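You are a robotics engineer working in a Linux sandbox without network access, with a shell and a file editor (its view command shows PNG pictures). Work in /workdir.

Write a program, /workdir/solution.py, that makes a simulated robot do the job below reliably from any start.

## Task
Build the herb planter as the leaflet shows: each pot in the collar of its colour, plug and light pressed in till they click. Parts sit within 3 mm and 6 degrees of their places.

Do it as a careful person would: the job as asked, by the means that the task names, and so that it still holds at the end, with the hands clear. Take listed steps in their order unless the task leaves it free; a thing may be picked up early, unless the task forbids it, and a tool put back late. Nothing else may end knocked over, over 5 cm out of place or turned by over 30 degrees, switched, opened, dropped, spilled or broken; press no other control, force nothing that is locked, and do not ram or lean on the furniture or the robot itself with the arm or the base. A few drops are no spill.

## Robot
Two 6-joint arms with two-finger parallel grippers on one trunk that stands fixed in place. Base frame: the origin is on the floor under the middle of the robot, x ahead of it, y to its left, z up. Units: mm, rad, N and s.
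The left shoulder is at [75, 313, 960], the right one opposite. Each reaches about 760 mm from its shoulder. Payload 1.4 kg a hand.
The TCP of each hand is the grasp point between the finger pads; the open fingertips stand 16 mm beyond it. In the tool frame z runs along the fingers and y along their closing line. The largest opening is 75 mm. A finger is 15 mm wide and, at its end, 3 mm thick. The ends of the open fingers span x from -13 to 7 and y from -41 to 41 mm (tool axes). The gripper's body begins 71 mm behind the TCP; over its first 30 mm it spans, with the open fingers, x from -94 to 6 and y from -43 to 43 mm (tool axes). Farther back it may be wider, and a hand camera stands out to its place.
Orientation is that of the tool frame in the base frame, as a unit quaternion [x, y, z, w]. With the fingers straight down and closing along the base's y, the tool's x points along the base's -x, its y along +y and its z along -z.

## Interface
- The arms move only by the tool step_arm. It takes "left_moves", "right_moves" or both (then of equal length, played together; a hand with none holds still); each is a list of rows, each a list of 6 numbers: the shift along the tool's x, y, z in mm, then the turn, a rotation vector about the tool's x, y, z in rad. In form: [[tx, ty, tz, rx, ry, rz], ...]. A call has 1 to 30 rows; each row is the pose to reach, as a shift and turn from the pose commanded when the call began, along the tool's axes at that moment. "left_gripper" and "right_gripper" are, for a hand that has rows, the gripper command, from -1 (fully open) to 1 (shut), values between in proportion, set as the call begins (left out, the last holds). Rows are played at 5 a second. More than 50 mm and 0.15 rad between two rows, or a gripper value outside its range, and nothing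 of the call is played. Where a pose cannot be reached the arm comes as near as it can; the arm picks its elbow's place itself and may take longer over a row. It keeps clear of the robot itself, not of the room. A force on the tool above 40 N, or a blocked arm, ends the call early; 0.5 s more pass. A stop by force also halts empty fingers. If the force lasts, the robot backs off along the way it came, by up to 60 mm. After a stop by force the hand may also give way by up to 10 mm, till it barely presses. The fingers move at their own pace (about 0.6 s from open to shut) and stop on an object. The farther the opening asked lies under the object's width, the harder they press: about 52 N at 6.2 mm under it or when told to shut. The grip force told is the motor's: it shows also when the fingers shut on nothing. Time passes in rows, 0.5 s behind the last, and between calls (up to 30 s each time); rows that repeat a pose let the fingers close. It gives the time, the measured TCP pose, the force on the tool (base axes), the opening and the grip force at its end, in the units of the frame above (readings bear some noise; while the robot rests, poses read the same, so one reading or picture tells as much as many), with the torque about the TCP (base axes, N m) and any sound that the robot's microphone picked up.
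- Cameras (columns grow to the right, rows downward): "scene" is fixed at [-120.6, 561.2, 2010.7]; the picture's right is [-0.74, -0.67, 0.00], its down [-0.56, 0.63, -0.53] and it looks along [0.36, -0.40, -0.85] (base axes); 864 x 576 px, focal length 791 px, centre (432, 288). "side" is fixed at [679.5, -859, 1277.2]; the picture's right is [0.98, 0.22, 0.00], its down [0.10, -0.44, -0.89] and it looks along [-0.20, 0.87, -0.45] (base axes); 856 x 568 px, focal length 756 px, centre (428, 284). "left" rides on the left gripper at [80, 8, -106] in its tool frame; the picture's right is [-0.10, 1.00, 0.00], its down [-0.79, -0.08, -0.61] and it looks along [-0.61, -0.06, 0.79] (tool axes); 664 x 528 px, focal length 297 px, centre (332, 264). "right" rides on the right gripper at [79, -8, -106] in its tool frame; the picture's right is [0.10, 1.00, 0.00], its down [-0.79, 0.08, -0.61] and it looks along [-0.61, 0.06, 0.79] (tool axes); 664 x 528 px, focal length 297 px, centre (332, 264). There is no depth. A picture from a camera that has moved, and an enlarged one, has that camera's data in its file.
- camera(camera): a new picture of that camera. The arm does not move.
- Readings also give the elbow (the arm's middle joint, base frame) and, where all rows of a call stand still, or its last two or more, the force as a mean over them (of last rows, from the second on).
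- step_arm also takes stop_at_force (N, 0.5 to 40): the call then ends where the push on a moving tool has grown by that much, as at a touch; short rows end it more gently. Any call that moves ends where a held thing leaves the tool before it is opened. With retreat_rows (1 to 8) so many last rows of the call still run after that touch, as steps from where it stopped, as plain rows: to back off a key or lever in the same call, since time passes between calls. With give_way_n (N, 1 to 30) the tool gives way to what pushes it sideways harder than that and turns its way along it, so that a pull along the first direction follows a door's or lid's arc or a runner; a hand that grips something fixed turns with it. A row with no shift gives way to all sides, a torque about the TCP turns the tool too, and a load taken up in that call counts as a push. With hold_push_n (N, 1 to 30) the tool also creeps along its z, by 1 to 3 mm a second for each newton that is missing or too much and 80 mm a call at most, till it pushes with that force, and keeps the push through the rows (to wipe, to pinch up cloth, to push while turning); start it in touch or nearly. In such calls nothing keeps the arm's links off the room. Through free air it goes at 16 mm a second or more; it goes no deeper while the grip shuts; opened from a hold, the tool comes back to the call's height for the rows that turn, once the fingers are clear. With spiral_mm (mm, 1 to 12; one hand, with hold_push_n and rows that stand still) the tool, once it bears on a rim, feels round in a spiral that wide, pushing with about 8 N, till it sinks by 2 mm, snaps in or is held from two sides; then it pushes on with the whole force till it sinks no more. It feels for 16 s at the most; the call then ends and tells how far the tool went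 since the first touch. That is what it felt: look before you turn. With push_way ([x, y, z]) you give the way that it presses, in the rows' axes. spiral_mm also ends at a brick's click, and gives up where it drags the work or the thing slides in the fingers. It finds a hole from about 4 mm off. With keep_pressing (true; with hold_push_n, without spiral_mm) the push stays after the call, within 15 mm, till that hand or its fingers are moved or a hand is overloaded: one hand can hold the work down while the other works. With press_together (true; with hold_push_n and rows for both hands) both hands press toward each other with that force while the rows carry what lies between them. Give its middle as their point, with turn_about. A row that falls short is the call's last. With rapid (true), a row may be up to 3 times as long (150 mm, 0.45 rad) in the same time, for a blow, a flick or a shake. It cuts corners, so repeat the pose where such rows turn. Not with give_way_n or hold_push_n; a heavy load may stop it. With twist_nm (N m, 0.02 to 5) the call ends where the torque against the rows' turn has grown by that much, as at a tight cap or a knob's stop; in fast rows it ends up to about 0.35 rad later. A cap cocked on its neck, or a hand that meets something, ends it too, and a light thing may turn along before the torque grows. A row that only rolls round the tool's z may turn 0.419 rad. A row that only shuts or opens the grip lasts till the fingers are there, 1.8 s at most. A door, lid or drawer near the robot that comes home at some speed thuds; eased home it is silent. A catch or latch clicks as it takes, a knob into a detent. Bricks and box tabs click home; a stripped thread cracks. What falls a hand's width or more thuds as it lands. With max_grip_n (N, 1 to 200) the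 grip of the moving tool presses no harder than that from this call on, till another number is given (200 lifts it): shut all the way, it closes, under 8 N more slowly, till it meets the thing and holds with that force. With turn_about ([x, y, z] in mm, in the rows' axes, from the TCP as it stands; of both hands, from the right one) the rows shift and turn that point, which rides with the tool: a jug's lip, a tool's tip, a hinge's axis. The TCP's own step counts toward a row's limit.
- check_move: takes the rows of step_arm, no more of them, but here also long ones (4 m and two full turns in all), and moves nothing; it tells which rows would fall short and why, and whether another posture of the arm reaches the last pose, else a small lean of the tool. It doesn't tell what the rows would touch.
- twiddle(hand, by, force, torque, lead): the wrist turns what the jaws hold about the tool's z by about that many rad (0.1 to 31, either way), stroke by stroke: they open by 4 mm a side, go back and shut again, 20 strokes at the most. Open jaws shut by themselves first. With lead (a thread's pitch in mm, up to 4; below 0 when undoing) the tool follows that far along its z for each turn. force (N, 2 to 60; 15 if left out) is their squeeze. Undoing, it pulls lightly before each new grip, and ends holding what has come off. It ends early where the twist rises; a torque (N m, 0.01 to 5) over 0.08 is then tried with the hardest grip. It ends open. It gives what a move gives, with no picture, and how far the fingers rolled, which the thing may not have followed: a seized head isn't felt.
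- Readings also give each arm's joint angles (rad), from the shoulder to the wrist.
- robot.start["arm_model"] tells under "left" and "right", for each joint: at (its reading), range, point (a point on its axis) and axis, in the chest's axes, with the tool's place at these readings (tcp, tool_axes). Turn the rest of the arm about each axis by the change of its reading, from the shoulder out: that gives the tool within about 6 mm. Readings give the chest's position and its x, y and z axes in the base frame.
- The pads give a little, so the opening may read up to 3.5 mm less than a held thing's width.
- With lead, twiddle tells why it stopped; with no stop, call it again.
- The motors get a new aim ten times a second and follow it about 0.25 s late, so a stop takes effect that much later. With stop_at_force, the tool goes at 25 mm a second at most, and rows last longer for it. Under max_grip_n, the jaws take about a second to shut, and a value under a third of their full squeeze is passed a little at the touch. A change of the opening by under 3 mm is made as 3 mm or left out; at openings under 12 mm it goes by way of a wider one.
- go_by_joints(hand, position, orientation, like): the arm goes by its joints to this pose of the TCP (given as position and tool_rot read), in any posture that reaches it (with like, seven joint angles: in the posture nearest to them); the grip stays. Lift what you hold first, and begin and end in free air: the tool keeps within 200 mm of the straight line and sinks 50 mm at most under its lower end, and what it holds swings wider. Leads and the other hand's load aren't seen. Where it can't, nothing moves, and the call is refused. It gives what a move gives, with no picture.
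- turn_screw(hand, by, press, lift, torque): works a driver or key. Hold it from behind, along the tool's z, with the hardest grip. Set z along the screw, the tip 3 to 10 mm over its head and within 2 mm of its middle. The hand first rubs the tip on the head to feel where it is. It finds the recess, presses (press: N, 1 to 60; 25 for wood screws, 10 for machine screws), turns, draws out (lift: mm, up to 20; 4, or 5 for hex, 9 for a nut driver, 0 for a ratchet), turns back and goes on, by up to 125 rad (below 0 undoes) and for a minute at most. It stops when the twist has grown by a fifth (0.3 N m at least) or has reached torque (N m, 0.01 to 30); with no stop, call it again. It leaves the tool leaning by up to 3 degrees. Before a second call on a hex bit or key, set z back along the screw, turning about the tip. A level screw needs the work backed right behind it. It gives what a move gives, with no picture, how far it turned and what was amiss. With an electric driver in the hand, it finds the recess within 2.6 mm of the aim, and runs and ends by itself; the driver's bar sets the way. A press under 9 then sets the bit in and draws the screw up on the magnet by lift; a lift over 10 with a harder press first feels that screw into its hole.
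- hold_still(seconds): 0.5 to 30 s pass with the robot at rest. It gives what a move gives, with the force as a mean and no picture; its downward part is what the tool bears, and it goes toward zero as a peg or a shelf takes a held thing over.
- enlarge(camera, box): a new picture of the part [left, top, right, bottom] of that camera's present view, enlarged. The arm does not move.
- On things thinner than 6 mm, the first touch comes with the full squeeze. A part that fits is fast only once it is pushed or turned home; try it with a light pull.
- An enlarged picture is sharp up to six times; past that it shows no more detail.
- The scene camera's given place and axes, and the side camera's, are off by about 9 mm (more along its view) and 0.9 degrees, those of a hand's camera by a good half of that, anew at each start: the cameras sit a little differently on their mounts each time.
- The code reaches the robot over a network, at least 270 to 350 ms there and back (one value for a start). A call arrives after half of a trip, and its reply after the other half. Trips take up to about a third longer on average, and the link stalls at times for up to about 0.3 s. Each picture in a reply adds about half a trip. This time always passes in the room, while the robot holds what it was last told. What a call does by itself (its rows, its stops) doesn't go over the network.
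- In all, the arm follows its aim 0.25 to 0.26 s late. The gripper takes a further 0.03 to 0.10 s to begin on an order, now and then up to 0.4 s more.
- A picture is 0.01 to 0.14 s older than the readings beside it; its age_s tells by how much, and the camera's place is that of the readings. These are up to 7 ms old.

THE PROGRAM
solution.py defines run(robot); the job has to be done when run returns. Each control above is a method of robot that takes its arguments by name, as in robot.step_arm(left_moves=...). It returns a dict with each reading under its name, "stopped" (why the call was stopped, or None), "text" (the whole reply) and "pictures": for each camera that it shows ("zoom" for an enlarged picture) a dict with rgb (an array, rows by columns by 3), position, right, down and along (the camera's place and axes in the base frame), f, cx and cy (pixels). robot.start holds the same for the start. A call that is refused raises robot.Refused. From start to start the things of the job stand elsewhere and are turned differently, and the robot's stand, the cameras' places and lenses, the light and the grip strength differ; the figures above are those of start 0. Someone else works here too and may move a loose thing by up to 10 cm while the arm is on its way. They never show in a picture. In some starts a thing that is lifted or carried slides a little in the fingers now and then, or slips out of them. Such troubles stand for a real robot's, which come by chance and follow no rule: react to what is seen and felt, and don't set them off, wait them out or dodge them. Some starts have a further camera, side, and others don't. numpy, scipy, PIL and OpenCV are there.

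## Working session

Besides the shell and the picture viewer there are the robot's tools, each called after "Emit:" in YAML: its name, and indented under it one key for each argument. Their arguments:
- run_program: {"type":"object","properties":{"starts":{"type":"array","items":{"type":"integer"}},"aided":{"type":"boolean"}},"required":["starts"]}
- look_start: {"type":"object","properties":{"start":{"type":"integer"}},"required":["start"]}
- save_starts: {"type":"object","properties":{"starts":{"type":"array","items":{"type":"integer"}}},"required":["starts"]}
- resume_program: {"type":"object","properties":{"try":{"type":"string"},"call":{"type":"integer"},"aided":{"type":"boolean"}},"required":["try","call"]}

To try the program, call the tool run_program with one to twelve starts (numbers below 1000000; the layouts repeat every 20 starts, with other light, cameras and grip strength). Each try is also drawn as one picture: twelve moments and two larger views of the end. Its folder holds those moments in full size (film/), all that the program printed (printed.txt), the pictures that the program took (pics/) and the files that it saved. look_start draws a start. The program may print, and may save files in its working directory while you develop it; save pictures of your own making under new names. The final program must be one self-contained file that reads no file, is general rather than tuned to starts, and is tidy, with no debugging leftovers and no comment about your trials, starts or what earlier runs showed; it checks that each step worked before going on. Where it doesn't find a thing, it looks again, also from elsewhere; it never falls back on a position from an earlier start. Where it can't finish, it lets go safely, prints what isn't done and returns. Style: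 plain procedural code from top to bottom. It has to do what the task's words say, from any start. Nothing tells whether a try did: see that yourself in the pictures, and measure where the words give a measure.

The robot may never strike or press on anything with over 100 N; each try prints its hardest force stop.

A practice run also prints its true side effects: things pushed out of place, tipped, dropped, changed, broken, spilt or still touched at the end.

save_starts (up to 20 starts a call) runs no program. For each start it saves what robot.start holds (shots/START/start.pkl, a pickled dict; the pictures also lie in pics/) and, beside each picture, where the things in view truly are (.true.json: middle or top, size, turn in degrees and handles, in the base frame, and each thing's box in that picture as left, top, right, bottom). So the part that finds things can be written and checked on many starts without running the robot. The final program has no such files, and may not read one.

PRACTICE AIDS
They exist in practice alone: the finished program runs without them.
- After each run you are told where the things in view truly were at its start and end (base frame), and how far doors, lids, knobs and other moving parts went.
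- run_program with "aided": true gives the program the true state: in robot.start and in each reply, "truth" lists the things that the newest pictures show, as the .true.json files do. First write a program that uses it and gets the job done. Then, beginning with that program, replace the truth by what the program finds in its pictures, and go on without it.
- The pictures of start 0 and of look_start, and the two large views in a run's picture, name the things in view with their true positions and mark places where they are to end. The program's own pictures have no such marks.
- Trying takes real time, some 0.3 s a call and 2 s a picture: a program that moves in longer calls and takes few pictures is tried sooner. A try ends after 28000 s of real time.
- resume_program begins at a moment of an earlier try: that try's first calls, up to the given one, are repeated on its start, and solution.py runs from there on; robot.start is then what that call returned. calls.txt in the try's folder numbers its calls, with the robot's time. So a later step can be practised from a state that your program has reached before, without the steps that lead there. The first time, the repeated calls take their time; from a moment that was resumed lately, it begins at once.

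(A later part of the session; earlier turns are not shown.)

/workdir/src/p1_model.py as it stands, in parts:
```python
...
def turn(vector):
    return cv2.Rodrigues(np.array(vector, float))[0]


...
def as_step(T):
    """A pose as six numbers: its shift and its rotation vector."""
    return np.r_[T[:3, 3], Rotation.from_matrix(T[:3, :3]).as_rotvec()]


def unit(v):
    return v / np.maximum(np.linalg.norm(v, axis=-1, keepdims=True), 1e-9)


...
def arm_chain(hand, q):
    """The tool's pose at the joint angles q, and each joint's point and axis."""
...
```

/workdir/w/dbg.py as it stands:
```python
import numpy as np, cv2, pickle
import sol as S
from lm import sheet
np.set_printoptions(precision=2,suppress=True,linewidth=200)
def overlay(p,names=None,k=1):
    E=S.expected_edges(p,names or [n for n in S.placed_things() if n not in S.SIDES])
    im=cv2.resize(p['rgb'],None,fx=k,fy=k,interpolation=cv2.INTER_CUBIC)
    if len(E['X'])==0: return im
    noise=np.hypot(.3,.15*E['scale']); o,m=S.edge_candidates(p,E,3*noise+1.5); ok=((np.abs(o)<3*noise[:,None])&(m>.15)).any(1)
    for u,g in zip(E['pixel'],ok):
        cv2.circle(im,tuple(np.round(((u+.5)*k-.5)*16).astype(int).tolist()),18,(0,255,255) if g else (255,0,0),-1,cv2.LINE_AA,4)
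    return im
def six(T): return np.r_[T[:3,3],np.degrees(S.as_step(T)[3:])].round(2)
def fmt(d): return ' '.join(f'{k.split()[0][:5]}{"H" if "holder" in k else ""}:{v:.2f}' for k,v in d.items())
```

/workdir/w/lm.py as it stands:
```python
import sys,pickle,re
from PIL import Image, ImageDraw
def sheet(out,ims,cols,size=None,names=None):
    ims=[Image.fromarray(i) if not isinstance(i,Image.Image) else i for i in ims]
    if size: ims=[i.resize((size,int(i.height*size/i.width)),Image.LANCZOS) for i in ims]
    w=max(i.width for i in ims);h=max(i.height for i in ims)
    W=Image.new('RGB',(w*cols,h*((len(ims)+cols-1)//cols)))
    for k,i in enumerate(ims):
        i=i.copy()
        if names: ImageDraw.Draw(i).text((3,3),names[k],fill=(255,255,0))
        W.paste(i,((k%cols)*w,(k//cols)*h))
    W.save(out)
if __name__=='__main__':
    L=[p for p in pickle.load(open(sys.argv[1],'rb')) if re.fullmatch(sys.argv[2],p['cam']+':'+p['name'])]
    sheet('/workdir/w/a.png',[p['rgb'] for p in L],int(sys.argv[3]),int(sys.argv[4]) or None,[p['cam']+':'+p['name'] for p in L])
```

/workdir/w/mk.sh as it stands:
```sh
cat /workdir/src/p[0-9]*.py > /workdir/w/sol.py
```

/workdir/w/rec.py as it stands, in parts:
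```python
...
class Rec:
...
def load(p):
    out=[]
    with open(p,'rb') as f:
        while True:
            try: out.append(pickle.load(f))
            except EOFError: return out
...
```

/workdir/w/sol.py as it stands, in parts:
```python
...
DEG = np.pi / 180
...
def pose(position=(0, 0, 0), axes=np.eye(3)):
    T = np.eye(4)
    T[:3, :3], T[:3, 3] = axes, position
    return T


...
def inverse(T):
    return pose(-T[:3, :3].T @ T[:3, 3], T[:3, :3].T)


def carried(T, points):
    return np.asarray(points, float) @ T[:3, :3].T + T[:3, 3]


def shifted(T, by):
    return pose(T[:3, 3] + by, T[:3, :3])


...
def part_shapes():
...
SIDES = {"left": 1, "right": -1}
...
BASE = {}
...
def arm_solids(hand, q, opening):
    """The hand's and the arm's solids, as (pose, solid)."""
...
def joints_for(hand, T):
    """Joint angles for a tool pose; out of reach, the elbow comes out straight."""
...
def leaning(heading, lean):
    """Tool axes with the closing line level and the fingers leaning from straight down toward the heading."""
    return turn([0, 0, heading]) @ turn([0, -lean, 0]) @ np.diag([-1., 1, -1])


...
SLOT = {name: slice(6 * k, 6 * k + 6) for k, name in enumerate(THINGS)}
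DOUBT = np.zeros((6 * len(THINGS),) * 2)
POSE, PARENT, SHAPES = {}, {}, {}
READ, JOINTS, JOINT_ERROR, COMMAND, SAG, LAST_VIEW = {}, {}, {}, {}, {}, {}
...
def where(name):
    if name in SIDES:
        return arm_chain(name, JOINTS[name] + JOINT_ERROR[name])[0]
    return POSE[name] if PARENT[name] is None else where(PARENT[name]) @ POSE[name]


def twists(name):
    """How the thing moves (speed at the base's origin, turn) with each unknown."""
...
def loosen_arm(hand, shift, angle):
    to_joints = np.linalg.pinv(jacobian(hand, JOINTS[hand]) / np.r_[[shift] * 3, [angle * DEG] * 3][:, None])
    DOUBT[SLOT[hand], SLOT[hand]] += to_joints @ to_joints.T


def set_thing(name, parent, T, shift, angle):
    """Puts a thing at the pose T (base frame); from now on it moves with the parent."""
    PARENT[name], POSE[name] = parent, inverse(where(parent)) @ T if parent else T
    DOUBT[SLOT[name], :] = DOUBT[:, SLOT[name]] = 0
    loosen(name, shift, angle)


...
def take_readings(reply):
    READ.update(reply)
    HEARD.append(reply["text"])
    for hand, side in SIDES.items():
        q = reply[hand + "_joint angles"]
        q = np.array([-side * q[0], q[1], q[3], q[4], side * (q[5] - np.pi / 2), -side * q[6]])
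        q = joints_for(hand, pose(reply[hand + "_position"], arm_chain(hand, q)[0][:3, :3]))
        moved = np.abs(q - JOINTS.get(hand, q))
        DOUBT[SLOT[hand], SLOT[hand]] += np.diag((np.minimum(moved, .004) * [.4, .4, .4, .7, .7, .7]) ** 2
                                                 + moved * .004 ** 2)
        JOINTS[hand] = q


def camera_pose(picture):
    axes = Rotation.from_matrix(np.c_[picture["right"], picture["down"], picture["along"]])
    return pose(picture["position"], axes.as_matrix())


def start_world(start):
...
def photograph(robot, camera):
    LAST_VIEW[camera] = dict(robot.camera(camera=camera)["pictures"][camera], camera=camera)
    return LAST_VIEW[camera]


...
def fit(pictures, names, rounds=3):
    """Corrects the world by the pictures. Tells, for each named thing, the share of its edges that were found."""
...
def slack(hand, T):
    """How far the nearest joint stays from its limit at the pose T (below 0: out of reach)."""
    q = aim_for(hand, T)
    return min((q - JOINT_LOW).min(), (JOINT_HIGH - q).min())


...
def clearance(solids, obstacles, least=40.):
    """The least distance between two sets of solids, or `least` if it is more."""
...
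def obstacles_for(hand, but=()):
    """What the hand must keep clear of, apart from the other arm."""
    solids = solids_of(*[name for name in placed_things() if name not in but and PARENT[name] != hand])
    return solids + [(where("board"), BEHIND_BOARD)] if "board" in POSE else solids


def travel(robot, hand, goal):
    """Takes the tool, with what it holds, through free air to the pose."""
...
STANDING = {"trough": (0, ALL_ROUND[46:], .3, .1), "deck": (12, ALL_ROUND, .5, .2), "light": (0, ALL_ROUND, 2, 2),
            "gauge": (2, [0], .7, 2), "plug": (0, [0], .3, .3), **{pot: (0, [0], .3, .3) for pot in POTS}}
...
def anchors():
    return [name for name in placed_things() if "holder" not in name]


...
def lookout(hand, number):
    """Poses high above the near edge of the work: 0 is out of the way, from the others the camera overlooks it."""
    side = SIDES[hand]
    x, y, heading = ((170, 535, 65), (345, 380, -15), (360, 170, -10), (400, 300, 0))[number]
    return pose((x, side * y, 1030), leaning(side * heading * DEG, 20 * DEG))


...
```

```bash
cd /workdir; cat runs/015_start16/log.txt
```

```text
[  0.2   0.6   1.3   0.6   0.0  -0.0]
2   0 [ -0.0   7.3  -9.1   8.8   3.3  -0.4] [ -0.2   2.9  -2.7]
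2   3 [  0.6   3.5  -1.5   1.0   3.0   0.1] [  1.6  -4.7   3.1]
2   6 [ -0.6   6.1  -0.0   3.9   3.6  -0.9] [ -1.0   0.8   0.2]
2   9 [  2.0   4.7  14.8  -4.5   2.3  -2.4] [  0.4  -2.0   1.6]
2  12 [  0.4   4.4  14.5  -3.9   2.1  -0.0] [  0.7  -1.7   1.0]
2  15 [  0.0   4.6  14.3  -1.9   3.3  -0.4] [  0.5  -1.5   1.0]
2  18 [ -0.2   4.5  14.4  -2.0   3.4  -0.6] [  0.6  -1.6   1.1]
2  21 [ -0.8   4.8  18.5  -2.2   3.7  -1.1] [  0.3  -1.7   1.3]
2  24 [ -0.3   3.2  25.4  -4.5   3.4  -0.6] [ -0.1  -1.5   1.6]
2  27 [ -2.0   4.3  23.7  -2.0   3.3  -2.4] [  0.8  -1.8   1.1]
2  30 [ -2.1   5.3  21.8   0.9   3.4  -2.5] [ -0.2   2.0  -1.8]
2  33 [ -1.5   5.1  30.5  -0.7   3.0  -1.9] [ -0.0   0.3  -0.3]
2  36 [ -0.1   3.9  32.7  -3.6   3.4  -0.5] [ -0.8  -1.9   2.7]
2  33 [ -0.3   5.7  29.6  -0.3   3.5  -0.7] [ -0.6   1.2  -0.6]
2  30 [ -0.7   5.9  29.3  -0.2   2.7  -1.2] [ -0.8   1.5  -0.7]
2  27 [  0.6   5.9  28.9   0.2   2.0   0.2] [ -0.8   1.9  -1.1]
2  24 [  1.0   4.6  31.3  -2.8   1.8   0.5] [  0.5  -2.5   1.9]
2  21 [  1.8   4.6  20.2   3.2   2.4  -2.5] [  0.5  -0.4  -0.1]
2  18 [  0.7   5.4  18.1   5.5   1.9   0.2] [ -0.3   1.7  -1.4]
2  15 [ -0.2   5.6  18.7   4.8   2.4  -2.6] [ -0.5   1.2  -0.7]
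2  12 [ -0.0   5.5  10.2   7.3   2.3  -0.4] [ -0.4   1.6  -1.2]
2   9 [ -1.6   6.4   5.9  10.7   2.1  -2.0] [  0.7   1.9  -2.6]
2   6 [  0.2   5.1   6.0   7.9   2.2  -0.2] [  0.0  -0.2   0.2]
2   3 [ -0.4   5.1   7.6  -2.8   3.5  -0.7] [ -0.0   0.2  -0.2]
2   0 [ -0.5   5.3   6.9  -2.2   2.5  -0.8] [ -0.2  -1.1   1.3]
2  -3 [  0.0   5.1   1.2  -1.3   2.3  -0.4] [ -0.0  -2.4   2.4]
2  -6 [  2.3   5.5 -10.8   7.4   2.1  -2.1] [ -0.4   1.6  -1.3]
2  -9 [  1.0   6.0 -10.9   6.9   2.8  -1.3] [ -0.9   1.7  -0.8]
2   0 [ -0.9   4.0  -6.5   2.6   3.7  -1.2] [  1.1  -2.6   1.5]
3   0 [ -1.1   3.9  -6.4   2.5   3.8  -1.4] [  1.2  -2.8   1.6]
3   3 [ -0.8   6.2  -8.2   7.0   3.7  -1.1] [ -1.1   4.0  -2.9]
3   6 [ -0.8   5.9  -7.2   6.4   3.7  -1.1] [ -0.8   3.1  -2.3]
3   9 [ -1.1   4.7  -0.7   4.0   3.9  -1.4] [  0.4  -0.5   0.1]
3  12 [ -2.2   2.2   3.3   0.5   3.4  -2.6] [  0.9  -4.5   3.6]
3  15 [ -2.2   5.5   1.7   6.8   3.4  -2.5] [ -0.4   3.1  -2.7]
3  18 [ -1.1   6.1   1.5   6.4   2.8   0.4] [ -1.0   3.3  -2.3]
3  21 [  0.0   6.1   0.7  23.3   2.3  -0.4] [ -1.0   2.2  -1.2]
3  24 [  0.0   6.0   0.4  23.6   2.3  -0.4] [ -0.9   2.4  -1.5]
3  27 [  0.4   4.2   3.5  20.3   2.1  -0.0] [  0.9  -0.7  -0.2]
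3  30 [  0.1   5.8   0.8  23.5   3.2  -0.3] [ -0.7   2.0  -1.4]
3  33 [ -0.8   2.1   7.6  16.3   3.7  -1.1] [  1.0  -4.8   3.8]
3  36 [  1.2   5.5  -1.4  38.9   2.7  -1.1] [ -0.4   0.2   0.1]
3  33 [  2.2   3.9   1.0  36.1   2.2  -0.2] [  1.2  -2.2   0.9]
3  30 [  1.1   6.2  -3.4  40.2   2.7  -1.2] [ -1.1   2.2  -1.1]
3  27 [  0.2   3.2   0.8  25.0   3.2  -0.2] [ -0.1  -2.0   2.1]
3  24 [  0.8   5.2  -2.7  28.5   1.9   0.3] [ -0.1   1.5  -1.4]
3  21 [  0.7   5.6  -3.4  28.7   1.9   0.2] [ -0.5   2.2  -1.6]
3  18 [  0.7   5.6  -3.4  28.7   1.9   0.2] [ -0.5   2.2  -1.6]
3  15 [ -2.6   2.2   2.9  10.0   3.1  -0.0] [  0.9  -4.1   3.1]
3  12 [ -1.5   1.5   4.8   8.7   3.0   0.1] [  1.6  -6.0   4.4]
3   9 [ -1.1   5.7  -3.4  16.7   2.9   0.4] [ -0.6   2.3  -1.6]
3   6 [ -1.1   5.2  -2.7  15.5   3.8  -1.4] [ -0.1   0.5  -0.4]
3   3 [  0.5   1.4  -2.2   8.7   2.0   0.1] [  1.7  -6.0   4.4]
3   0 [ -0.3   4.8  -7.6  12.7   2.4  -0.6] [  0.3  -0.6   0.4]
3  -3 [ -0.3   5.4  -7.7  12.3   2.5  -0.7] [ -0.3  -0.5   0.8]
3  -6 [ -0.6   3.9  -3.2  -7.7   3.6  -0.9] [ -0.8  -1.0   1.7]
3  -9 [ -0.4   4.0  -3.0  -8.0   3.5  -0.8] [ -0.9  -1.1   2.1]
3   0 [ -0.8   3.3  -1.9  -8.4   2.7   0.6] [ -0.2  -2.2   2.5]
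1   0 [ -0.8   3.4  -1.7  -8.8   2.7   0.6] [ -0.3  -2.5   2.8]
1   3 [ -0.6   4.7  -3.4   2.7   2.6  -0.9] [  0.4  -0.8   0.4]
1   6 [  0.3   4.6  -3.6   3.0   2.1  -0.1] [  0.5  -0.6   0.1]
1   9 [  0.6   4.2  -3.3   3.2   2.0   0.1] [  0.9  -0.9  -0.1]
1  12 [  0.4   6.0  -3.7   3.8   2.1  -2.1] [ -0.9   1.6  -0.7]
1  15 [  0.8   5.9  -4.0   5.0   2.9  -1.5] [ -0.8   1.8  -1.0]
1  18 [  0.3   5.8  -3.0   4.2   2.1  -0.1] [ -0.7   0.8  -0.1]
1  21 [  0.1   5.8  -2.5   3.8   2.2  -0.3] [ -0.7   0.4   0.3]
1  24 [ -2.3   8.7  -0.9   3.3   3.4  -0.6] [ -1.6   3.7  -2.2]
1  27 [  0.7   8.6   4.0  -0.7   1.9   0.2] [ -0.5  -1.2   1.8]
1  30 [  1.2   9.2   5.2  -2.3   1.7   0.6] [  0.9  -2.4   1.4]
1  33 [ -0.2  17.7   1.9   1.4   2.4  -0.5] [ -0.6   0.9  -0.3]
1  36 [  0.7  17.8   2.6   0.6   1.9   0.2] [ -0.7   0.3   0.5]
1  33 [ -0.1  19.9   1.4   1.8   2.3  -0.5] [ -0.8   1.4  -0.7]
1  30 [  0.6  19.9   2.2   1.0   2.0   0.1] [  1.2  -1.4   0.1]
1  27 [  0.1  19.7   2.5   0.8   2.2  -0.3] [  1.4  -1.7   0.2]
1  24 [  0.1  18.5   4.2  -1.7   2.3  -0.4] [  0.6  -1.4   0.8]
1  21 [  1.1  19.6   2.2   1.2   2.7  -1.2] [  1.5  -1.4  -0.1]
1  18 [  2.7  18.9   0.8   1.3   0.9  -1.5] [  0.2   0.0  -0.3]
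1  15 [  0.6  19.6  -0.3   1.8   3.0  -1.6] [ -0.5   1.1  -0.7]
1  12 [  0.3  20.0  -1.2   4.3   2.2  -0.2] [ -0.9   2.0  -1.2]
1   9 [  0.5  17.5   3.2   1.3   3.0  -1.7] [  1.6  -4.4   2.8]
1   6 [ -1.8  18.1   1.8  -1.0   2.2  -2.2] [  1.0  -3.0   2.1]
1   3 [  0.2  18.7  -1.0   1.4   2.2  -0.2] [  0.4  -0.1  -0.3]
1   0 [  0.4  18.6  -1.7   2.1   2.1  -0.1] [ -1.5   2.5  -1.1]
1  -3 [  0.6  17.2   0.8  -1.0   2.0   0.1] [ -0.1  -2.0   2.1]
1  -6 [ -0.4   9.1   2.6  -1.8   2.5  -0.8] [  1.0  -1.8   0.9]
1  -9 [ -0.5   9.5  -2.8   3.3   2.6  -0.9] [ -1.4   3.6  -2.2]
1   0 [ -0.1   9.3  -2.4   3.1   2.3  -0.5] [ -1.2   3.2  -2.0]
```

```bash
cd /workdir/w; cat > n2.py <<'E'
from rec import *
import glob
for p in ('011_start1','012_start16','012_start18','012_start3'):
    L=load(f'../runs/{p}/rec.pkl'); S.start_world(L[0][2]); d=[];Q=[]
    for n,k,r in L:
        if n!='step_arm': continue
        for h,side in S.SIDES.items():
            if h+'_moves' not in k: continue
            q=r[h+'_joint angles']; Q.append(q); q=np.array([-side*q[0],q[1],q[3],q[4],side*(q[5]-np.pi/2),-side*q[6]])
            d.append(np.array(r[h+'_position'])-S.arm_chain(h,q)[0][:3,3])
    d=np.array(d); Q=np.array(Q); print(p,len(d),d.mean(0),d.std(0),(np.round(Q*1000)%2).mean(0))
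E
python n2.py; cd ..; grep -v TEXT runs/011_start1/log.txt | cut -c1-190 | sed -n 14,60p
```

```text
011_start1 174 [0.   0.07 0.01] [0.28 0.28 0.38] [0.39 0.52 0.   0.55 0.53 0.51 0.55]
012_start16 91 [ 0.02 -0.09 -0.02] [0.28 0.3  0.42] [0.44 0.52 0.   0.55 0.44 0.63 0.42]
012_start18 84 [ 0.12  0.01 -0.11] [0.27 0.34 0.41] [0.48 0.51 0.   0.52 0.51 0.58 0.52]
012_start3 8 [0.19 0.07 0.04] [0.25 0.22 0.2 ] [0.5  0.62 0.   0.38 0.62 0.25 0.62]
[5]  fit scsc basil:0.78  
[6]  travel l miss [-1.9  1.4  0.3] F [-3.4, -0.4, -2.5] w 75.0  
[7]  fit le left:0.85   dL [ 0. -0.  0.]
[8]  travel r miss [-1.7 -1.7 -0.8] F [-3.0, 0.8, -2.2] w 75.0  
[9]  fit ri right:0.90   dR [-0. -0. -0.]
[12]  fit le board:0.47 troug:0.84 deck:0.60 plug:0.68 gauge:0.51 light:0.64 parsl:0.75 chive:0.00 thyme:0.77 basil:0.00   dL [ 0.3  2.4 -0.4]
[12]  fit ri board:0.45 troug:0.65 deck:0.48 plug:0.62 gauge:0.45 light:0.43 parsl:0.49 chive:0.79 thyme:0.33 basil:0.75   dR [ 0.9 -7.3  0.2]
[12]  fit si board:0.51 troug:0.66 deck:0.65 plug:0.71 gauge:0.54 light:0.51 parsl:0.48 chive:0.79 thyme:0.67 basil:0.86  
[12] PLAN deck left head 60 lean 45 spin 0
[13]  travel l miss [-1.4 -0.5 -0.1] F [-3.1, -0.4, -2.1] w 75.0  
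[14]  travel r miss [-1.5 -0.4 -0.7] F [-3.3, 0.2, -2.1] w 75.0  
[15]  travel r miss [ 1.5 -3.4  6.1] F [0.8, -0.8, 1.4] w 75.0  
[16]  grip l (69.8,) 70.0 0.0
[17]  travel l miss [-1.1 -0.4  4. ] F [-6.9, 5.2, -0.6] w 70.0  
[19]  fit lesc troug:0.59 deck:0.87 at [567.2 171.8 772.6  -0.   -0.5  -0.2]  dL [ 18.7 -12.3  -2.2]
[20]  glide l miss [ 0.4 -1.8  4. ] F [-0.9, 0.9, 1.8] w 70.0  
[21]  settle l miss [-0.3 -0.6  0.1] F [-0.9, 1.1, 0.3] w 70.0  
[23]  fit lesc troug:0.57 deck:0.89 at [566.8 171.8 772.6  -0.   -0.5  -0.2]  dL [ 0.2 -0.2 -0.9]
[24]  glide l miss [0.4 0.6 2.1] F [4.2, -2.7, -0.2] w 70.0  
[28]  settle l miss [-0.5 -0.4  0. ] F [-1.1, 0.2, -0.6] w 70.0  
[29]  fit le troug:0.04 deck:0.73 at [566.8 171.9 772.1  -0.   -0.5  -0.2]  dL [-0.   0.4  0.8]
[30]  settle l miss [-0.3  0.4 -0.3] F [-1.0, 1.0, -0.6] w 70.0  
[31]  grip l (0, 200) 49.5 54.0
[32]  glide l miss [ -5.2   0.6 -13.4] F [-0.8, 0.1, -1.8] w 49.5 inhand [  1.3  -6.   20.8 -69.  119.8  28.9] 
[34]  fit lesc troug:0.09 deck:0.88 inhand [  1.8  -6.   20.6 -69.1 119.9  28.8]  dL [-0.3 -0.1 -1.3]
[36]  travel l miss [-4.   3.8 -1.3] F [-0.2, 0.2, 0.3] w 49.5 off [-4.1 -4.4 31.6 -1.2  0.5  0.5] 
[39]  settle l miss [-0.7  0.9  0.7] F [-3.6, 2.7, -2.4] w 49.5 off [-1.  -0.6 33.7 -0.2 -0.   0.2] 
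[43]  fit leriscsi troug:0.52 deck:0.87 off [-3.9 -1.9 28.5 -0.4  1.6  0.2]  dL [3.6 1.4 2.2] dR [-1.4  0.4 -1.3]
[47]  settle l miss [ 0.  -1.2 -0.8] F [3.5, -2.1, -1.8] w 49.5 off [ 1.2  0.1 13.2  0.  -0.  -0.1] 
[51]  fit leriscsi troug:0.47 deck:0.72 off [ 1.4  0.2 13.   0.   0.1 -0.2]  dL [-0.4 -0.  -0.1] dR [-0.6  0.2 -0.3]
[55]  settle l miss [-0.5  0.3 -1.1] F [0.2, -0.3, -1.5] w 49.5 off [-0.3 -0.5 12.9 -0.  -0.  -0.2] 
[59]  fit leriscsi troug:0.46 deck:0.73 off [ 0.1 -0.5 13.2 -0.1 -0.  -0.2]  dL [-0.5 -0.3 -0.3] dR [-0.2  0.1 -0.1]
[60]  glide l miss [ 4.2 -2.7 11. ] F [-1.8, 0.1, -0.3] w 49.5 off [ 2.8  4.8  7.2  1.5 -0.5  0.2] 
[64]  fit leriscsi troug:0.44 deck:0.72 off [ 2.4  4.9  7.4  1.4 -0.5 -0. ]  dL [ 0.1  0.2 -0.2] dR [ 0.3 -0.   0. ]
[65]  settle l miss [-0.1 -0.4 -0.4] F [2.9, -2.5, -0.5] w 49.5 off [ 0.3 -0.1 13.6 -0.1 -0.   0.2] 
[69]  fit leriscsi troug:0.46 deck:0.73 off [ 0.6 -0.2 13.4 -0.1  0.1  0.4]  dL [ 0.6 -0.4  0.4] dR [0.4 0.2 0.2]
[73]  settle l miss [0.5 0.  0.9] F [-0.4, 1.3, -2.6] w 49.5 off [-0.   0.6 14.9  0.  -0.1 -0.1] 
[77]  fit leriscsi troug:0.47 deck:0.75 off [-0.3  0.6 15.1  0.  -0.1 -0.2]  dL [ 0.  -0.  -0.3] dR [-0.2  0.  -0.1]
[78]  glide l miss [ 3.2 -2.  10.8] F [-3.8, 3.9, -1.3] w 49.5 off [ 2.2  3.7  6.9  1.3 -0.5  0. ] 
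[82]  fit leriscsi troug:0.48 deck:0.72 off [ 1.7  4.6  7.4  1.4 -0.5 -0. ]  dL [-0.6  0.6 -0. ] dR [ 0.1 -0.   0.1]
[86]  settle l miss [-1.6  0.2 -3.8] F [-3.2, 2.7, -2.1] w 49.5 off [-0.2 -1.6 10.2 -0.3  0.1 -0.1] 
[90]  fit leriscsi troug:0.46 deck:0.70 off [ 0.5 -2.5  9.8 -0.5  0.1 -0.2]  dL [ 0.6 -1.   0. ] dR [0.  0.1 0. ]
[91]  settle l miss [0.1 0.4 0.8] F [-3.7, 2.3, -1.2] w 49.5 off [-0.4  0.2 14.8 -0.   0.  -0. ] 
[95]  fit leriscsi troug:0.46 deck:0.75 off [-0.2 -0.  14.9 -0.   0.   0.1]  dL [ 0.  -0.2 -0.1] dR [0.1 0.3 0. ]
[96]  glide l miss [ 3.6 -0.1  9.8] F [-7.8, 6.2, -0.7] w 49.5 off [ 0.1  4.   5.9  1.1 -0.2  0.1] 
[100]  fit leriscsi troug:0.45 deck:0.72 off [-0.3  4.9  6.6  1.3 -0.2  0.2]  dL [-0.6  0.6 -0.2] dR [ 0.1 -0.1  0.1]
[104]  settle l miss [ 0.7 -0.3  1.6] F [-1.3, 0.8, -2.0] w 49.5 off [ 0.3  0.9 15.7  0.3 -0.1 -0.1] 
```

```bash
cd /workdir; python - <<'E'
import re
p='src/p2_world.py'; s=open(p).read()
s=s.replace('''        q = joints_for(hand, pose(reply[hand + "_position"], arm_chain(hand, q)[0][:3, :3]))
''','')
open(p,'w').write(s)
E
sh w/mk.sh
cat >> w/rec.py <<'E'
def true_world():
    U=S.upright; D=S.DEG
    S.set_thing('board',None,U(550,-70,761,-90*D),0,0)
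    for n,T in {'trough':U(580,-70,761,-90*D),'deck':U(550,175,773,0),'basil pot':U(430,-400,761),'chive pot':U(430,-315,761),'thyme pot':U(425,280,761),'parsley pot':U(510,280,761),'plug':U(505,-320,761),'gauge':U(585,280,763),'light':U(635.5,-360,761,-90*D)}.items():
        S.set_thing(n,'board',T,*((2,1) if n=='light' else (.3,.1)))
        if n+' holder' in S.SHAPES: S.set_thing(n+' holder',n,S.shifted(T,-S.STANDING[n][0]*S.UP),0,0)
STATE=['POSE','PARENT','READ','JOINTS','JOINT_ERROR','COMMAND','SAG','LAST_VIEW','BASE']
def save_state(n): pickle.dump(({k:dict(getattr(S,k)) for k in STATE},S.DOUBT.copy()),open(f'state{n}.pkl','wb'))
def load_state(p):
    t,d=pickle.load(open(p,'rb')); S.SHAPES.update(S.part_shapes())
    for k in t: getattr(S,k).clear(); getattr(S,k).update(t[k])
    S.DOUBT[:]=d
E
cat > solution.py <<'E'
import sys; sys.path.insert(0,'/workdir/w')
from rec import *
from sol import *
def run(robot):
    robot=Rec(robot); S.start_world(robot.start); rng=np.random.default_rng(1)
    for h in SIDES: travel(robot,h,lookout(h,0))
    true_world()
    for h,side in SIDES.items():
        travel(robot,h,lookout(h,1)); photograph(robot,h); n=0
        while n<22:
            T=pose((rng.uniform(380,620),side*rng.uniform(-50,380)-40,rng.uniform(850,1000)),leaning(rng.uniform(-70,70)*DEG,rng.uniform(15,80)*DEG))
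            if slack(h,T)<0 or clearance(arm_solids(h,joints_for(h,T),75),obstacles_for(h),50)<45: continue
            C=inverse(T@POSE[h+' camera']); P=carried(C,np.array([where(k)[:3,3] for k in STANDING]))
            if ((P[:,2]>60)&(abs(P[:,0])<P[:,2])&(P[:,1]>-.8*P[:,2])&(P[:,1]<.15*P[:,2])).sum()<3: continue
            try: travel(robot,h,T)
            except Trouble: continue
            photograph(robot,h); n+=1
        travel(robot,h,lookout(h,1)); travel(robot,h,lookout(h,0))
E
```

```text
(no output)
```

Emit:
run_program:
  starts: [1,16,18]

```text
start 1: the program ran to its end; ended at 267 s after 102 calls; force stops 0; side effects: none; picture: runs/016_start1/film.png
truly, at the start (base frame, mm): pot deck middle [550.0, 175.0, 780.0], turned 0.0 degrees; basil net pot middle [430.0, -400.0, 791.0], turned -90.0 degrees; thyme net pot middle [425.0, 280.0, 791.0], turned -90.0 degrees; chive net pot middle [430.0, -315.0, 791.0], turned -90.0 degrees; parsley net pot middle [510.0, 280.0, 791.0], turned -90.0 degrees; water gauge middle [585.0, 280.0, 806.0], turned -90.0 degrees; filler plug middle [505.0, -320.0, 772.0], turned -90.0 degrees; planter light middle [597.0, -360.0, 851.0], turned -90.0 degrees
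truly, at the end (base frame, mm): pot deck middle [550.0, 175.0, 780.0], turned 0.0 degrees; basil net pot middle [430.0, -400.0, 791.0], turned -90.0 degrees; thyme net pot middle [425.0, 280.0, 791.0], turned -90.0 degrees; chive net pot middle [430.0, -315.0, 791.0], turned -90.0 degrees; parsley net pot middle [510.0, 280.0, 791.0], turned -90.0 degrees; water gauge middle [585.0, 280.0, 806.0], turned -90.0 degrees; filler plug middle [505.0, -320.0, 772.0], turned -90.0 degrees; planter light middle [597.0, -360.0, 851.0], turned -90.0 degrees

start 16: the program ran to its end; ended at 265 s after 102 calls; force stops 0; side effects: none; picture: runs/016_start16/film.png
truly, at the start (base frame, mm): pot deck middle [550.0, 175.0, 780.0], turned 0.0 degrees; basil net pot middle [430.0, -400.0, 791.0], turned -90.0 degrees; thyme net pot middle [425.0, 280.0, 791.0], turned -90.0 degrees; chive net pot middle [430.0, -315.0, 791.0], turned -90.0 degrees; parsley net pot middle [510.0, 280.0, 791.0], turned -90.0 degrees; water gauge middle [585.0, 280.0, 806.0], turned -90.0 degrees; filler plug middle [505.0, -320.0, 772.0], turned -90.0 degrees; planter light middle [597.0, -360.0, 851.0], turned -90.0 degrees
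truly, at the end (base frame, mm): pot deck middle [550.0, 175.0, 780.0], turned 0.0 degrees; basil net pot middle [430.0, -400.0, 791.0], turned -90.0 degrees; thyme net pot middle [425.0, 280.0, 791.0], turned -90.0 degrees; chive net pot middle [430.0, -315.0, 791.0], turned -90.0 degrees; parsley net pot middle [510.0, 280.0, 791.0], turned -90.0 degrees; water gauge middle [585.0, 280.0, 806.0], turned -90.0 degrees; filler plug middle [505.0, -320.0, 772.0], turned -90.0 degrees; planter light middle [597.0, -360.0, 851.0], turned -90.0 degrees

start 18: the program ran to its end; ended at 263 s after 102 calls; force stops 0; side effects: none; picture: runs/016_start18/film.png
truly, at the start (base frame, mm): pot deck middle [550.0, 175.0, 780.0], turned 0.0 degrees; basil net pot middle [430.0, -400.0, 791.0], turned -90.0 degrees; thyme net pot middle [425.0, 280.0, 791.0], turned -90.0 degrees; chive net pot middle [430.0, -315.0, 791.0], turned -90.0 degrees; parsley net pot middle [510.0, 280.0, 791.0], turned -90.0 degrees; water gauge middle [585.0, 280.0, 806.0], turned -90.0 degrees; filler plug middle [505.0, -320.0, 772.0], turned -90.0 degrees; planter light middle [597.0, -360.0, 851.0], turned -90.0 degrees
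truly, at the end (base frame, mm): pot deck middle [550.0, 175.0, 780.0], turned 0.0 degrees; basil net pot middle [430.0, -400.0, 791.0], turned -90.0 degrees; thyme net pot middle [425.0, 280.0, 791.0], turned -90.0 degrees; chive net pot middle [430.0, -315.0, 791.0], turned -90.0 degrees; parsley net pot middle [510.0, 280.0, 791.0], turned -90.0 degrees; water gauge middle [585.0, 280.0, 806.0], turned -90.0 degrees; filler plug middle [505.0, -320.0, 772.0], turned -90.0 degrees; planter light middle [597.0, -360.0, 851.0], turned -90.0 degrees
```

```bash
cd /workdir/w; cat > cal.py <<'E'
from rec import *
out={}
for st in sys.argv[1:]:
    L=load(f'../runs/016_start{st}/rec.pkl'); S.start_world(L[0][2]); true_world(); rows=[]
    nominal={h:S.POSE[h+' camera'].copy() for h in S.SIDES}
    for n,k,r in L:
        if n=='step_arm': S.take_readings(r)
        if n!='camera': continue
        h=k['camera']; p=dict(r['pictures'][h],camera=h)
        S.DOUBT[S.SLOT[h+' camera'],:]=0; S.DOUBT[:,S.SLOT[h+' camera']]=0
        for sh,an in((8,1.5),(2,.5)):
            S.loosen_arm(h,sh,an); sup=S.fit([p],S.anchors(),4)
        tw=S.twists(h+' camera'); C=S.where(h+' camera'); A=np.block([[np.eye(3),-np.cross(C[:3,3],np.eye(3)).T],[np.zeros((3,3)),np.eye(3)]])
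        cov=A@tw@S.DOUBT@tw.T@A.T
        rows.append(dict(h=h,q=S.JOINTS[h].copy(),C=C,cov=cov,sup=sup,nom=nominal[h],base=S.BASE[h],read=S.camera_pose(p)))
        print(st,h[0],six(S.inverse(S.arm_chain(h,S.JOINTS[h])[0])@C@S.inverse(nominal[h])).round(1),np.sqrt(np.diag(cov))[:3].round(1),np.round(sorted(sup.values())[::-1][:4],2),flush=True)
    pickle.dump(rows,open(f'cal{st}.pkl','wb'))
E
(python cal.py 1 > c1.txt; python cal.py 18 > c18.txt) & python cal.py 16 > c16.txt; wait; cat c1.txt
```

```text
1 l [ 0.8  8.2 -3.8 -2.  -4.1  2.3] [0.5 0.3 0.7] [0.76 0.75 0.7  0.69]
1 l [-0.7  2.6 -3.3  0.4 -3.9  1.6] [0.3 0.4 0.4] [0.83 0.7  0.69 0.63]
1 l [ 1.3  2.4 -5.2  2.1 -1.6  0.2] [0.3 0.3 0.4] [0.85 0.84 0.62 0.52]
1 l [-3.7 -2.8 -2.7 -1.1 -3.8  2.2] [0.4 0.6 0.5] [0.9  0.73 0.72 0.63]
1 l [-8.7 -5.6 -9.9 -1.3 -3.3  4. ] [0.9 0.8 0.9] [0.87 0.78 0.71 0.64]
1 l [ 4.   4.6 -2.2  2.4  0.4 -0.2] [0.3 0.3 0.3] [0.88 0.69 0.65 0.64]
1 l [ 3.3 -1.  -6.7  1.4 -1.6  0.1] [0.3 0.4 0.3] [0.78 0.72 0.63 0.53]
1 l [-7.8 -4.4 -5.9 -1.8 -3.3  3.6] [0.2 0.2 0.3] [0.85 0.68 0.65 0.64]
1 l [-5.  -2.  -3.7 -2.2 -3.6  2.8] [0.4 0.2 0.4] [0.89 0.85 0.72 0.71]
1 l [ 2.6  0.3 -6.5  2.  -1.9  0.6] [0.2 0.3 0.3] [0.87 0.84 0.55 0.54]
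1 l [ 3.2 -2.  -5.   1.5 -2.4  0.8] [0.2 0.3 0.3] [0.71 0.66 0.64 0.58]
1 l [ 3.9  0.9 -7.2  0.9 -1.  -0.7] [0.3 0.3 0.3] [0.77 0.66 0.65 0.6 ]
1 l [ 8.6 -2.7 14.6 -0.3  1.6 -1.9] [0.5 0.3 0.3] [0.4  0.24 0.13 0.1 ]
1 l [ 7.9  3.2 -4.6  1.9 -0.  -0.7] [0.3 0.4 0.3] [0.86 0.76 0.7  0.55]
1 l [-1.9  2.4 -2.6 -3.4 -2.7  3.2] [0.3 0.2 0.3] [0.82 0.79 0.7  0.69]
1 l [-2.6 -0.1 -9.   0.7 -3.5  1.2] [0.2 0.4 0.3] [0.86 0.68 0.63 0.52]
1 l [-5.4 -2.8 -7.9 -1.4 -4.   3. ] [0.3 0.2 0.3] [0.9  0.87 0.73 0.72]
1 l [-9.2 -4.  -1.4 -2.5 -3.   3.5] [0.6 0.5 0.5] [0.9  0.78 0.69 0.69]
1 l [-4.1 -3.1 -6.  -1.2 -4.   2.8] [0.3 0.2 0.3] [0.87 0.75 0.73 0.72]
1 l [-6.4 -2.2 -7.8 -1.4 -3.6  3.3] [0.1 0.1 0.2] [0.8  0.62 0.6  0.58]
1 l [ -9.8  -1.4 -14.6  -1.6  -3.9   3.6] [0.7 1.  0.7] [0.67 0.65 0.5  0.38]
1 l [-2.   2.8 -4.8 -1.9 -3.9  2.7] [0.2 0.1 0.2] [0.84 0.74 0.71 0.65]
1 l [ 0.6 -2.5 -3.7  0.9 -3.2  1.3] [0.3 0.2 0.3] [0.88 0.8  0.57 0.55]
1 r [ 3.9  1.4 -3.3  0.1 -1.1 -0.1] [0.4 0.3 0.5] [0.75 0.7  0.62 0.62]
1 r [ 0.3  4.  -3.4  1.  -0.  -1. ] [0.3 0.2 0.3] [0.8  0.77 0.72 0.69]
1 r [ 1.1  1.2 -2.7 -1.3 -0.5  0.2] [0.3 0.3 0.4] [0.89 0.73 0.7  0.69]
1 r [ 1.8  3.  -4.2 -1.1 -0.5  0.2] [0.2 0.3 0.3] [0.78 0.74 0.67 0.63]
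1 r [ 1.7  2.  -4.6 -1.  -0.6  0.2] [0.2 0.4 0.3] [0.83 0.8  0.75 0.67]
1 r [ 1.2  3.2 -3.3  0.7 -0.4 -0.6] [0.3 0.3 0.4] [0.78 0.75 0.7  0.54]
1 r [ 0.6  2.  -4.3 -0.8 -0.7 -0.1] [0.3 0.4 0.3] [0.78 0.65 0.47 0.37]
1 r [ 2.6  6.1 -6.   0.1 -1.5 -0.9] [0.4 0.4 0.6] [0.62 0.54 0.5  0.49]
1 r [ 1.4  4.  -4.6  0.5 -0.6 -0.5] [0.4 0.2 0.3] [0.87 0.84 0.63 0.55]
1 r [ 2.   2.5 -3.4 -1.1 -0.6  0.2] [0.3 0.3 0.2] [0.81 0.81 0.73 0.71]
1 r [ 2.2  2.2 -4.1 -1.5  0.   0.4] [0.3 0.3 0.3] [0.86 0.75 0.73 0.71]
1 r [ 3.1  3.3 -3.8  0.2 -1.1 -0.6] [0.3 0.6 0.5] [0.77 0.6  0.59 0.56]
1 r [ 2.1  4.7 -4.6 -0.8 -0.8 -0.3] [0.2 0.2 0.3] [0.83 0.74 0.74 0.64]
1 r [ 0.6  4.8 -4.1  0.2 -0.6 -0.8] [0.2 0.1 0.3] [0.74 0.67 0.62 0.59]
1 r [-1.8  6.2 -6.2  0.6 -0.2 -1.2] [0.6 0.5 0.6] [0.71 0.68 0.65 0.58]
1 r [ 0.5  5.6 -2.1  0.7 -0.4 -0.6] [0.5 0.5 0.5] [0.72 0.72 0.56 0.52]
1 r [ 1.7  5.7 -4.1 -0.6 -1.  -0.3] [0.2 0.3 0.4] [0.63 0.51 0.48 0.46]
1 r [-0.6  0.5 -6.4 -0.7 -0.8 -0.5] [0.3 0.5 0.4] [0.66 0.61 0.43 0.38]
1 r [-3.3  6.4 -7.7 -0.4 -0.6 -1.2] [0.5 0.4 0.4] [0.69 0.61 0.49 0.47]
1 r [ 1.6  5.1 -5.7  0.5 -0.7 -0.7] [0.7 0.3 0.3] [0.63 0.56 0.55 0.54]
1 r [ 0.4  4.4 -3.8  0.6 -0.6 -0.7] [0.3 0.2 0.3] [0.79 0.67 0.64 0.59]
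1 r [ 3.2  2.7 -3.8 -1.2 -0.4  0.4] [0.2 0.4 0.3] [0.79 0.74 0.72 0.71]
1 r [ 0.3  4.7 -5.   0.1 -0.5 -0.9] [0.2 0.1 0.2] [0.73 0.69 0.66 0.63]
```

```bash
cd /workdir/w; cat > cal2.py <<'E'
from rec import *
from scipy.optimize import least_squares
def grav(h,q):
    T,pts,ax=S.arm_chain(h,q)
    ms=[((pts[1]+pts[2])/2,1.3,2),((pts[2]+pts[3])/2,1.0,3),(pts[4],.6,4),(T[:3,3]+T[:3,:3]@[-35,0,-110],.7,6)]
    return np.array([sum(np.cross(ax[j],c-pts[j])@[0,0,-9.81*m]/1000 for c,m,n in ms if j<n) for j in range(6)])
def predict(r,P):
    h=r['h']; S.BASE[h]=r['base']; q=r['q']+P.get('q',0)*S.DEG+P.get('flex',0)*r['g']*S.DEG+P.get('scale',0)*(r['q']-r['qm'])*S.DEG
    T,pts,ax=S.arm_chain(h,q)
    if 'len' in P: T=S.shifted(T,sum(l*S.unit(b-a) for l,a,b in zip(P['len'],pts[1:],pts[2:5])))
    if 'shift' in P: T=S.shifted(T,P['shift'])
    if 'tilt' in P: T=S.pose(r['base'])@S.pose((0,0,0),S.turn(np.r_[P['tilt'],0]*S.DEG))@S.pose(-r['base'])@T
    if 'spin' in P: T=S.pose(T[:3,3],S.turn(P['spin']*S.DEG)@T[:3,:3])
    c=P['cam']; return T@r['nom']@S.pose(c[:3],S.turn(c[3:]*S.DEG))
SZ=dict(q=6,cam=6,flex=6,scale=6,len=3,shift=3,tilt=2,spin=3); PR=dict(q=4,cam=np.array([5,5,5,1,1,1]),flex=1,scale=2,len=8,shift=8,tilt=2,spin=4)
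for keys in [k.split() for k in sys.argv[1:]]:
  print(keys)
  for st in(1,16,18):
    for h in S.SIDES:
        R=[r for r in pickle.load(open(f'cal{st}.pkl','rb')) if r['h']==h and sorted(r['sup'].values())[-2]>.6]
        for r in R: S.BASE[h]=r['base']; r['g']=grav(h,r['q']); r['qm']=np.mean([x['q'] for x in R],0)
        def un(x): return dict(zip(keys,np.split(x,np.cumsum([SZ[k] for k in keys])[:-1])))
        def err(x):
            P=un(x); return np.array([six(S.inverse(predict(r,P)@S.inverse(r['nom']))@r['C']@S.inverse(r['nom'])) if 0 else (lambda s:np.r_[s[:3],s[3:]/S.DEG])(S.as_step(S.inverse(predict(r,P)@S.inverse(r['nom']))@r['C']@S.inverse(r['nom']))) for r in R])
        f=lambda x:np.r_[(err(x)/[1,1,1,.2,.2,.2]).ravel(),np.concatenate([v/PR[k] for k,v in un(x).items()])]
        x=least_squares(f,np.zeros(sum(SZ[k] for k in keys)),loss='soft_l1').x
        print(' ',st,h[0],len(R),'rms',err(x).std(0).round(1),*[f'{k} {v.round(1)}' for k,v in un(x).items()])
E
python cal2.py "q cam" "q cam flex" "q cam shift" "q cam shift tilt"
```

```text
['q', 'cam']
  1 l 22 rms [3.2 3.  2.6 0.3 0.2 0.3] q [-0.5 -2.5  3.8 -4.7 -0.4  1.7] cam [ 0.1 -0.7 -2.9 -0.4  0.9  0.8]
  1 r 19 rms [0.9 1.2 1.2 0.2 0.2 0.3] q [-0.  -1.3  1.5 -1.3  0.2 -0.1] cam [ 2.3  0.3 -2.3  0.2  0.3  0. ]
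  16 l 23 rms [1.8 1.5 1.8 0.3 0.2 0.3] q [ 0.  -1.   1.7 -1.9 -0.2 -2.8] cam [-1.2  1.9 -4.8  0.1 -0.1 -0.1]
  16 r 21 rms [1.3 1.7 2.  0.2 0.2 0.1] q [ 0.9 -2.3  2.3 -2.6 -1.8  0.5] cam [ 2.  -2.7 -4.8 -0.3 -0.2 -0.3]
  18 l 20 rms [1.1 1.5 1.3 0.2 0.2 0.2] q [ 0.5  0.6 -0.4  0.8 -0.5  1.6] cam [-10.6  -2.7   4.6  -0.8  -0.5   0.3]
  18 r 20 rms [2.  2.2 2.5 0.2 0.3 0.2] q [-0.9 -2.3  2.5 -2.5  2.4  0.8] cam [  3.6  -2.8 -14.5   0.3  -0.3  -0.5]
['q', 'cam', 'flex']
  1 l 22 rms [1.7 2.9 1.7 0.4 0.3 0.3] q [-0.6 -4.6  5.6 -4.2 -0.1  1.5] cam [ 0.4 -3.2 -1.9 -0.2  0.7  0.6] flex [ 0.   0.2 -0.4  0.1 -0.1 -0. ]
  1 r 19 rms [0.9 1.2 0.9 0.2 0.2 0.3] q [-0.  -2.   1.8 -1.4  0.2 -0.1] cam [ 2.3 -0.3 -1.8  0.2  0.4  0. ] flex [-0.   0.1 -0.1  0.4  0.3 -0. ]
  16 l 23 rms [1.3 1.5 1.4 0.3 0.2 0.3] q [ 0.  -2.3  1.9 -1.9 -0.1 -2.8] cam [-1.1  0.5 -4.2  0.2 -0.1 -0.2] flex [-0.   0.1 -0.   0.3 -0.7 -0. ]
  16 r 21 rms [1.1 1.7 1.3 0.2 0.2 0.2] q [ 0.9 -3.5  3.4 -2.6 -1.9  0.5] cam [ 1.9 -3.3 -4.2 -0.3 -0.1 -0.3] flex [-0.   0.1 -0.2  0.3  0.7 -0. ]
  18 l 20 rms [1.  1.5 1.3 0.2 0.2 0.2] q [ 0.5  0.3 -0.5  0.7 -0.5  1.6] cam [-10.4  -3.2   4.9  -0.8  -0.5   0.3] flex [-0.   0.   0.   0.4 -0.6 -0. ]
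  18 r 20 rms [1.7 2.2 1.7 0.2 0.2 0.2] q [-0.9 -3.9  4.  -2.5  2.4  0.8] cam [  3.5  -3.8 -13.6   0.2  -0.2  -0.4] flex [-0.   0.2 -0.3  0.6  0.6 -0. ]
['q', 'cam', 'shift']
  1 l 22 rms [0.9 1.1 1.3 0.2 0.2 0.2] q [ 0.4 -0.   0.4 -3.9 -0.4  2.3] cam [ 0.7  0.5  0.8 -0.4  0.5  0.5] shift [-16.8  -0.8   0.8]
  1 r 19 rms [0.8 1.1 0.8 0.2 0.2 0.3] q [-0.1 -0.7  0.8 -1.3  0.2 -0.2] cam [ 1.8  1.6 -1.3  0.2  0.3  0.1] shift [-4.2 -0.1 -0.6]
  16 l 23 rms [1.2 1.  1.3 0.2 0.2 0.2] q [ 0.3  0.2  0.4 -1.8 -0.2 -2.6] cam [-1.6  0.6 -2.9  0.1 -0.2 -0.2] shift [-7.   0.8  3.3]
  16 r 21 rms [1.  1.1 0.9 0.2 0.2 0.1] q [ 0.6 -1.   1.  -2.6 -1.8  0.2] cam [ 0.9  0.8 -3.7 -0.3 -0.1 -0.2] shift [-8.2  0.7 -1.6]
  18 l 20 rms [1.2 1.1 1.1 0.2 0.2 0.2] q [ 0.5  0.1  0.3  0.6 -0.5  1.6] cam [-10.   -3.4   3.9  -0.9  -0.5   0.2] shift [ 2.6 -1.6  0.8]
  18 r 20 rms [1.3 1.4 1.3 0.2 0.3 0.2] q [-0.9 -0.4  0.1 -2.   2.5  0.8] cam [  2.9   2.3 -13.4   0.3  -0.3  -0.5] shift [-10.7  -1.7  -4.3]
['q', 'cam', 'shift', 'tilt']
  1 l 22 rms [0.8 1.  0.9 0.2 0.1 0.2] q [ 0.3  1.   0.4 -3.9 -0.8  2.1] cam [ 0.9  0.9  0.5 -0.   0.6  0.5] shift [-16.   -0.2  -1. ] tilt [-0.  -1.5]
  1 r 19 rms [0.7 1.  0.6 0.2 0.1 0.1] q [-0.1  0.1  0.9 -1.4  0.3 -0. ] cam [ 1.5  2.2 -1.3  0.6  0.4  0.2] shift [-4.  -0.4 -2. ] tilt [-0.1 -1.2]
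  16 l 23 rms [0.8 0.9 0.8 0.2 0.1 0.2] q [ 0.3  0.9  0.5 -1.8 -0.6 -2.9] cam [-1.2  1.6 -3.4  0.4 -0.2 -0.2] shift [-6.2  0.9  0.6] tilt [ 0.2 -1.2]
  16 r 21 rms [0.9 1.1 0.8 0.2 0.2 0.2] q [ 0.6 -0.5  1.2 -2.8 -1.7  0.4] cam [ 0.7  0.8 -3.5 -0.  -0.1 -0.1] shift [-7.9  0.2 -1.8] tilt [-0.1 -0.8]
  18 l 20 rms [0.8 1.  0.8 0.2 0.1 0.2] q [ 0.5  0.8  0.4  0.6 -1.   1.4] cam [-9.4 -2.6  3.6 -0.6 -0.5  0.2] shift [ 3.  -1.4 -1.6] tilt [ 0.2 -1.1]
  18 r 20 rms [0.8 1.1 1.  0.2 0.2 0.2] q [-0.9  0.1  0.5 -2.3  2.8  1. ] cam [  2.7   1.2 -12.8   0.6  -0.2  -0.4] shift [-9.7 -2.6 -3.4] tilt [-0.3 -1.1]
```

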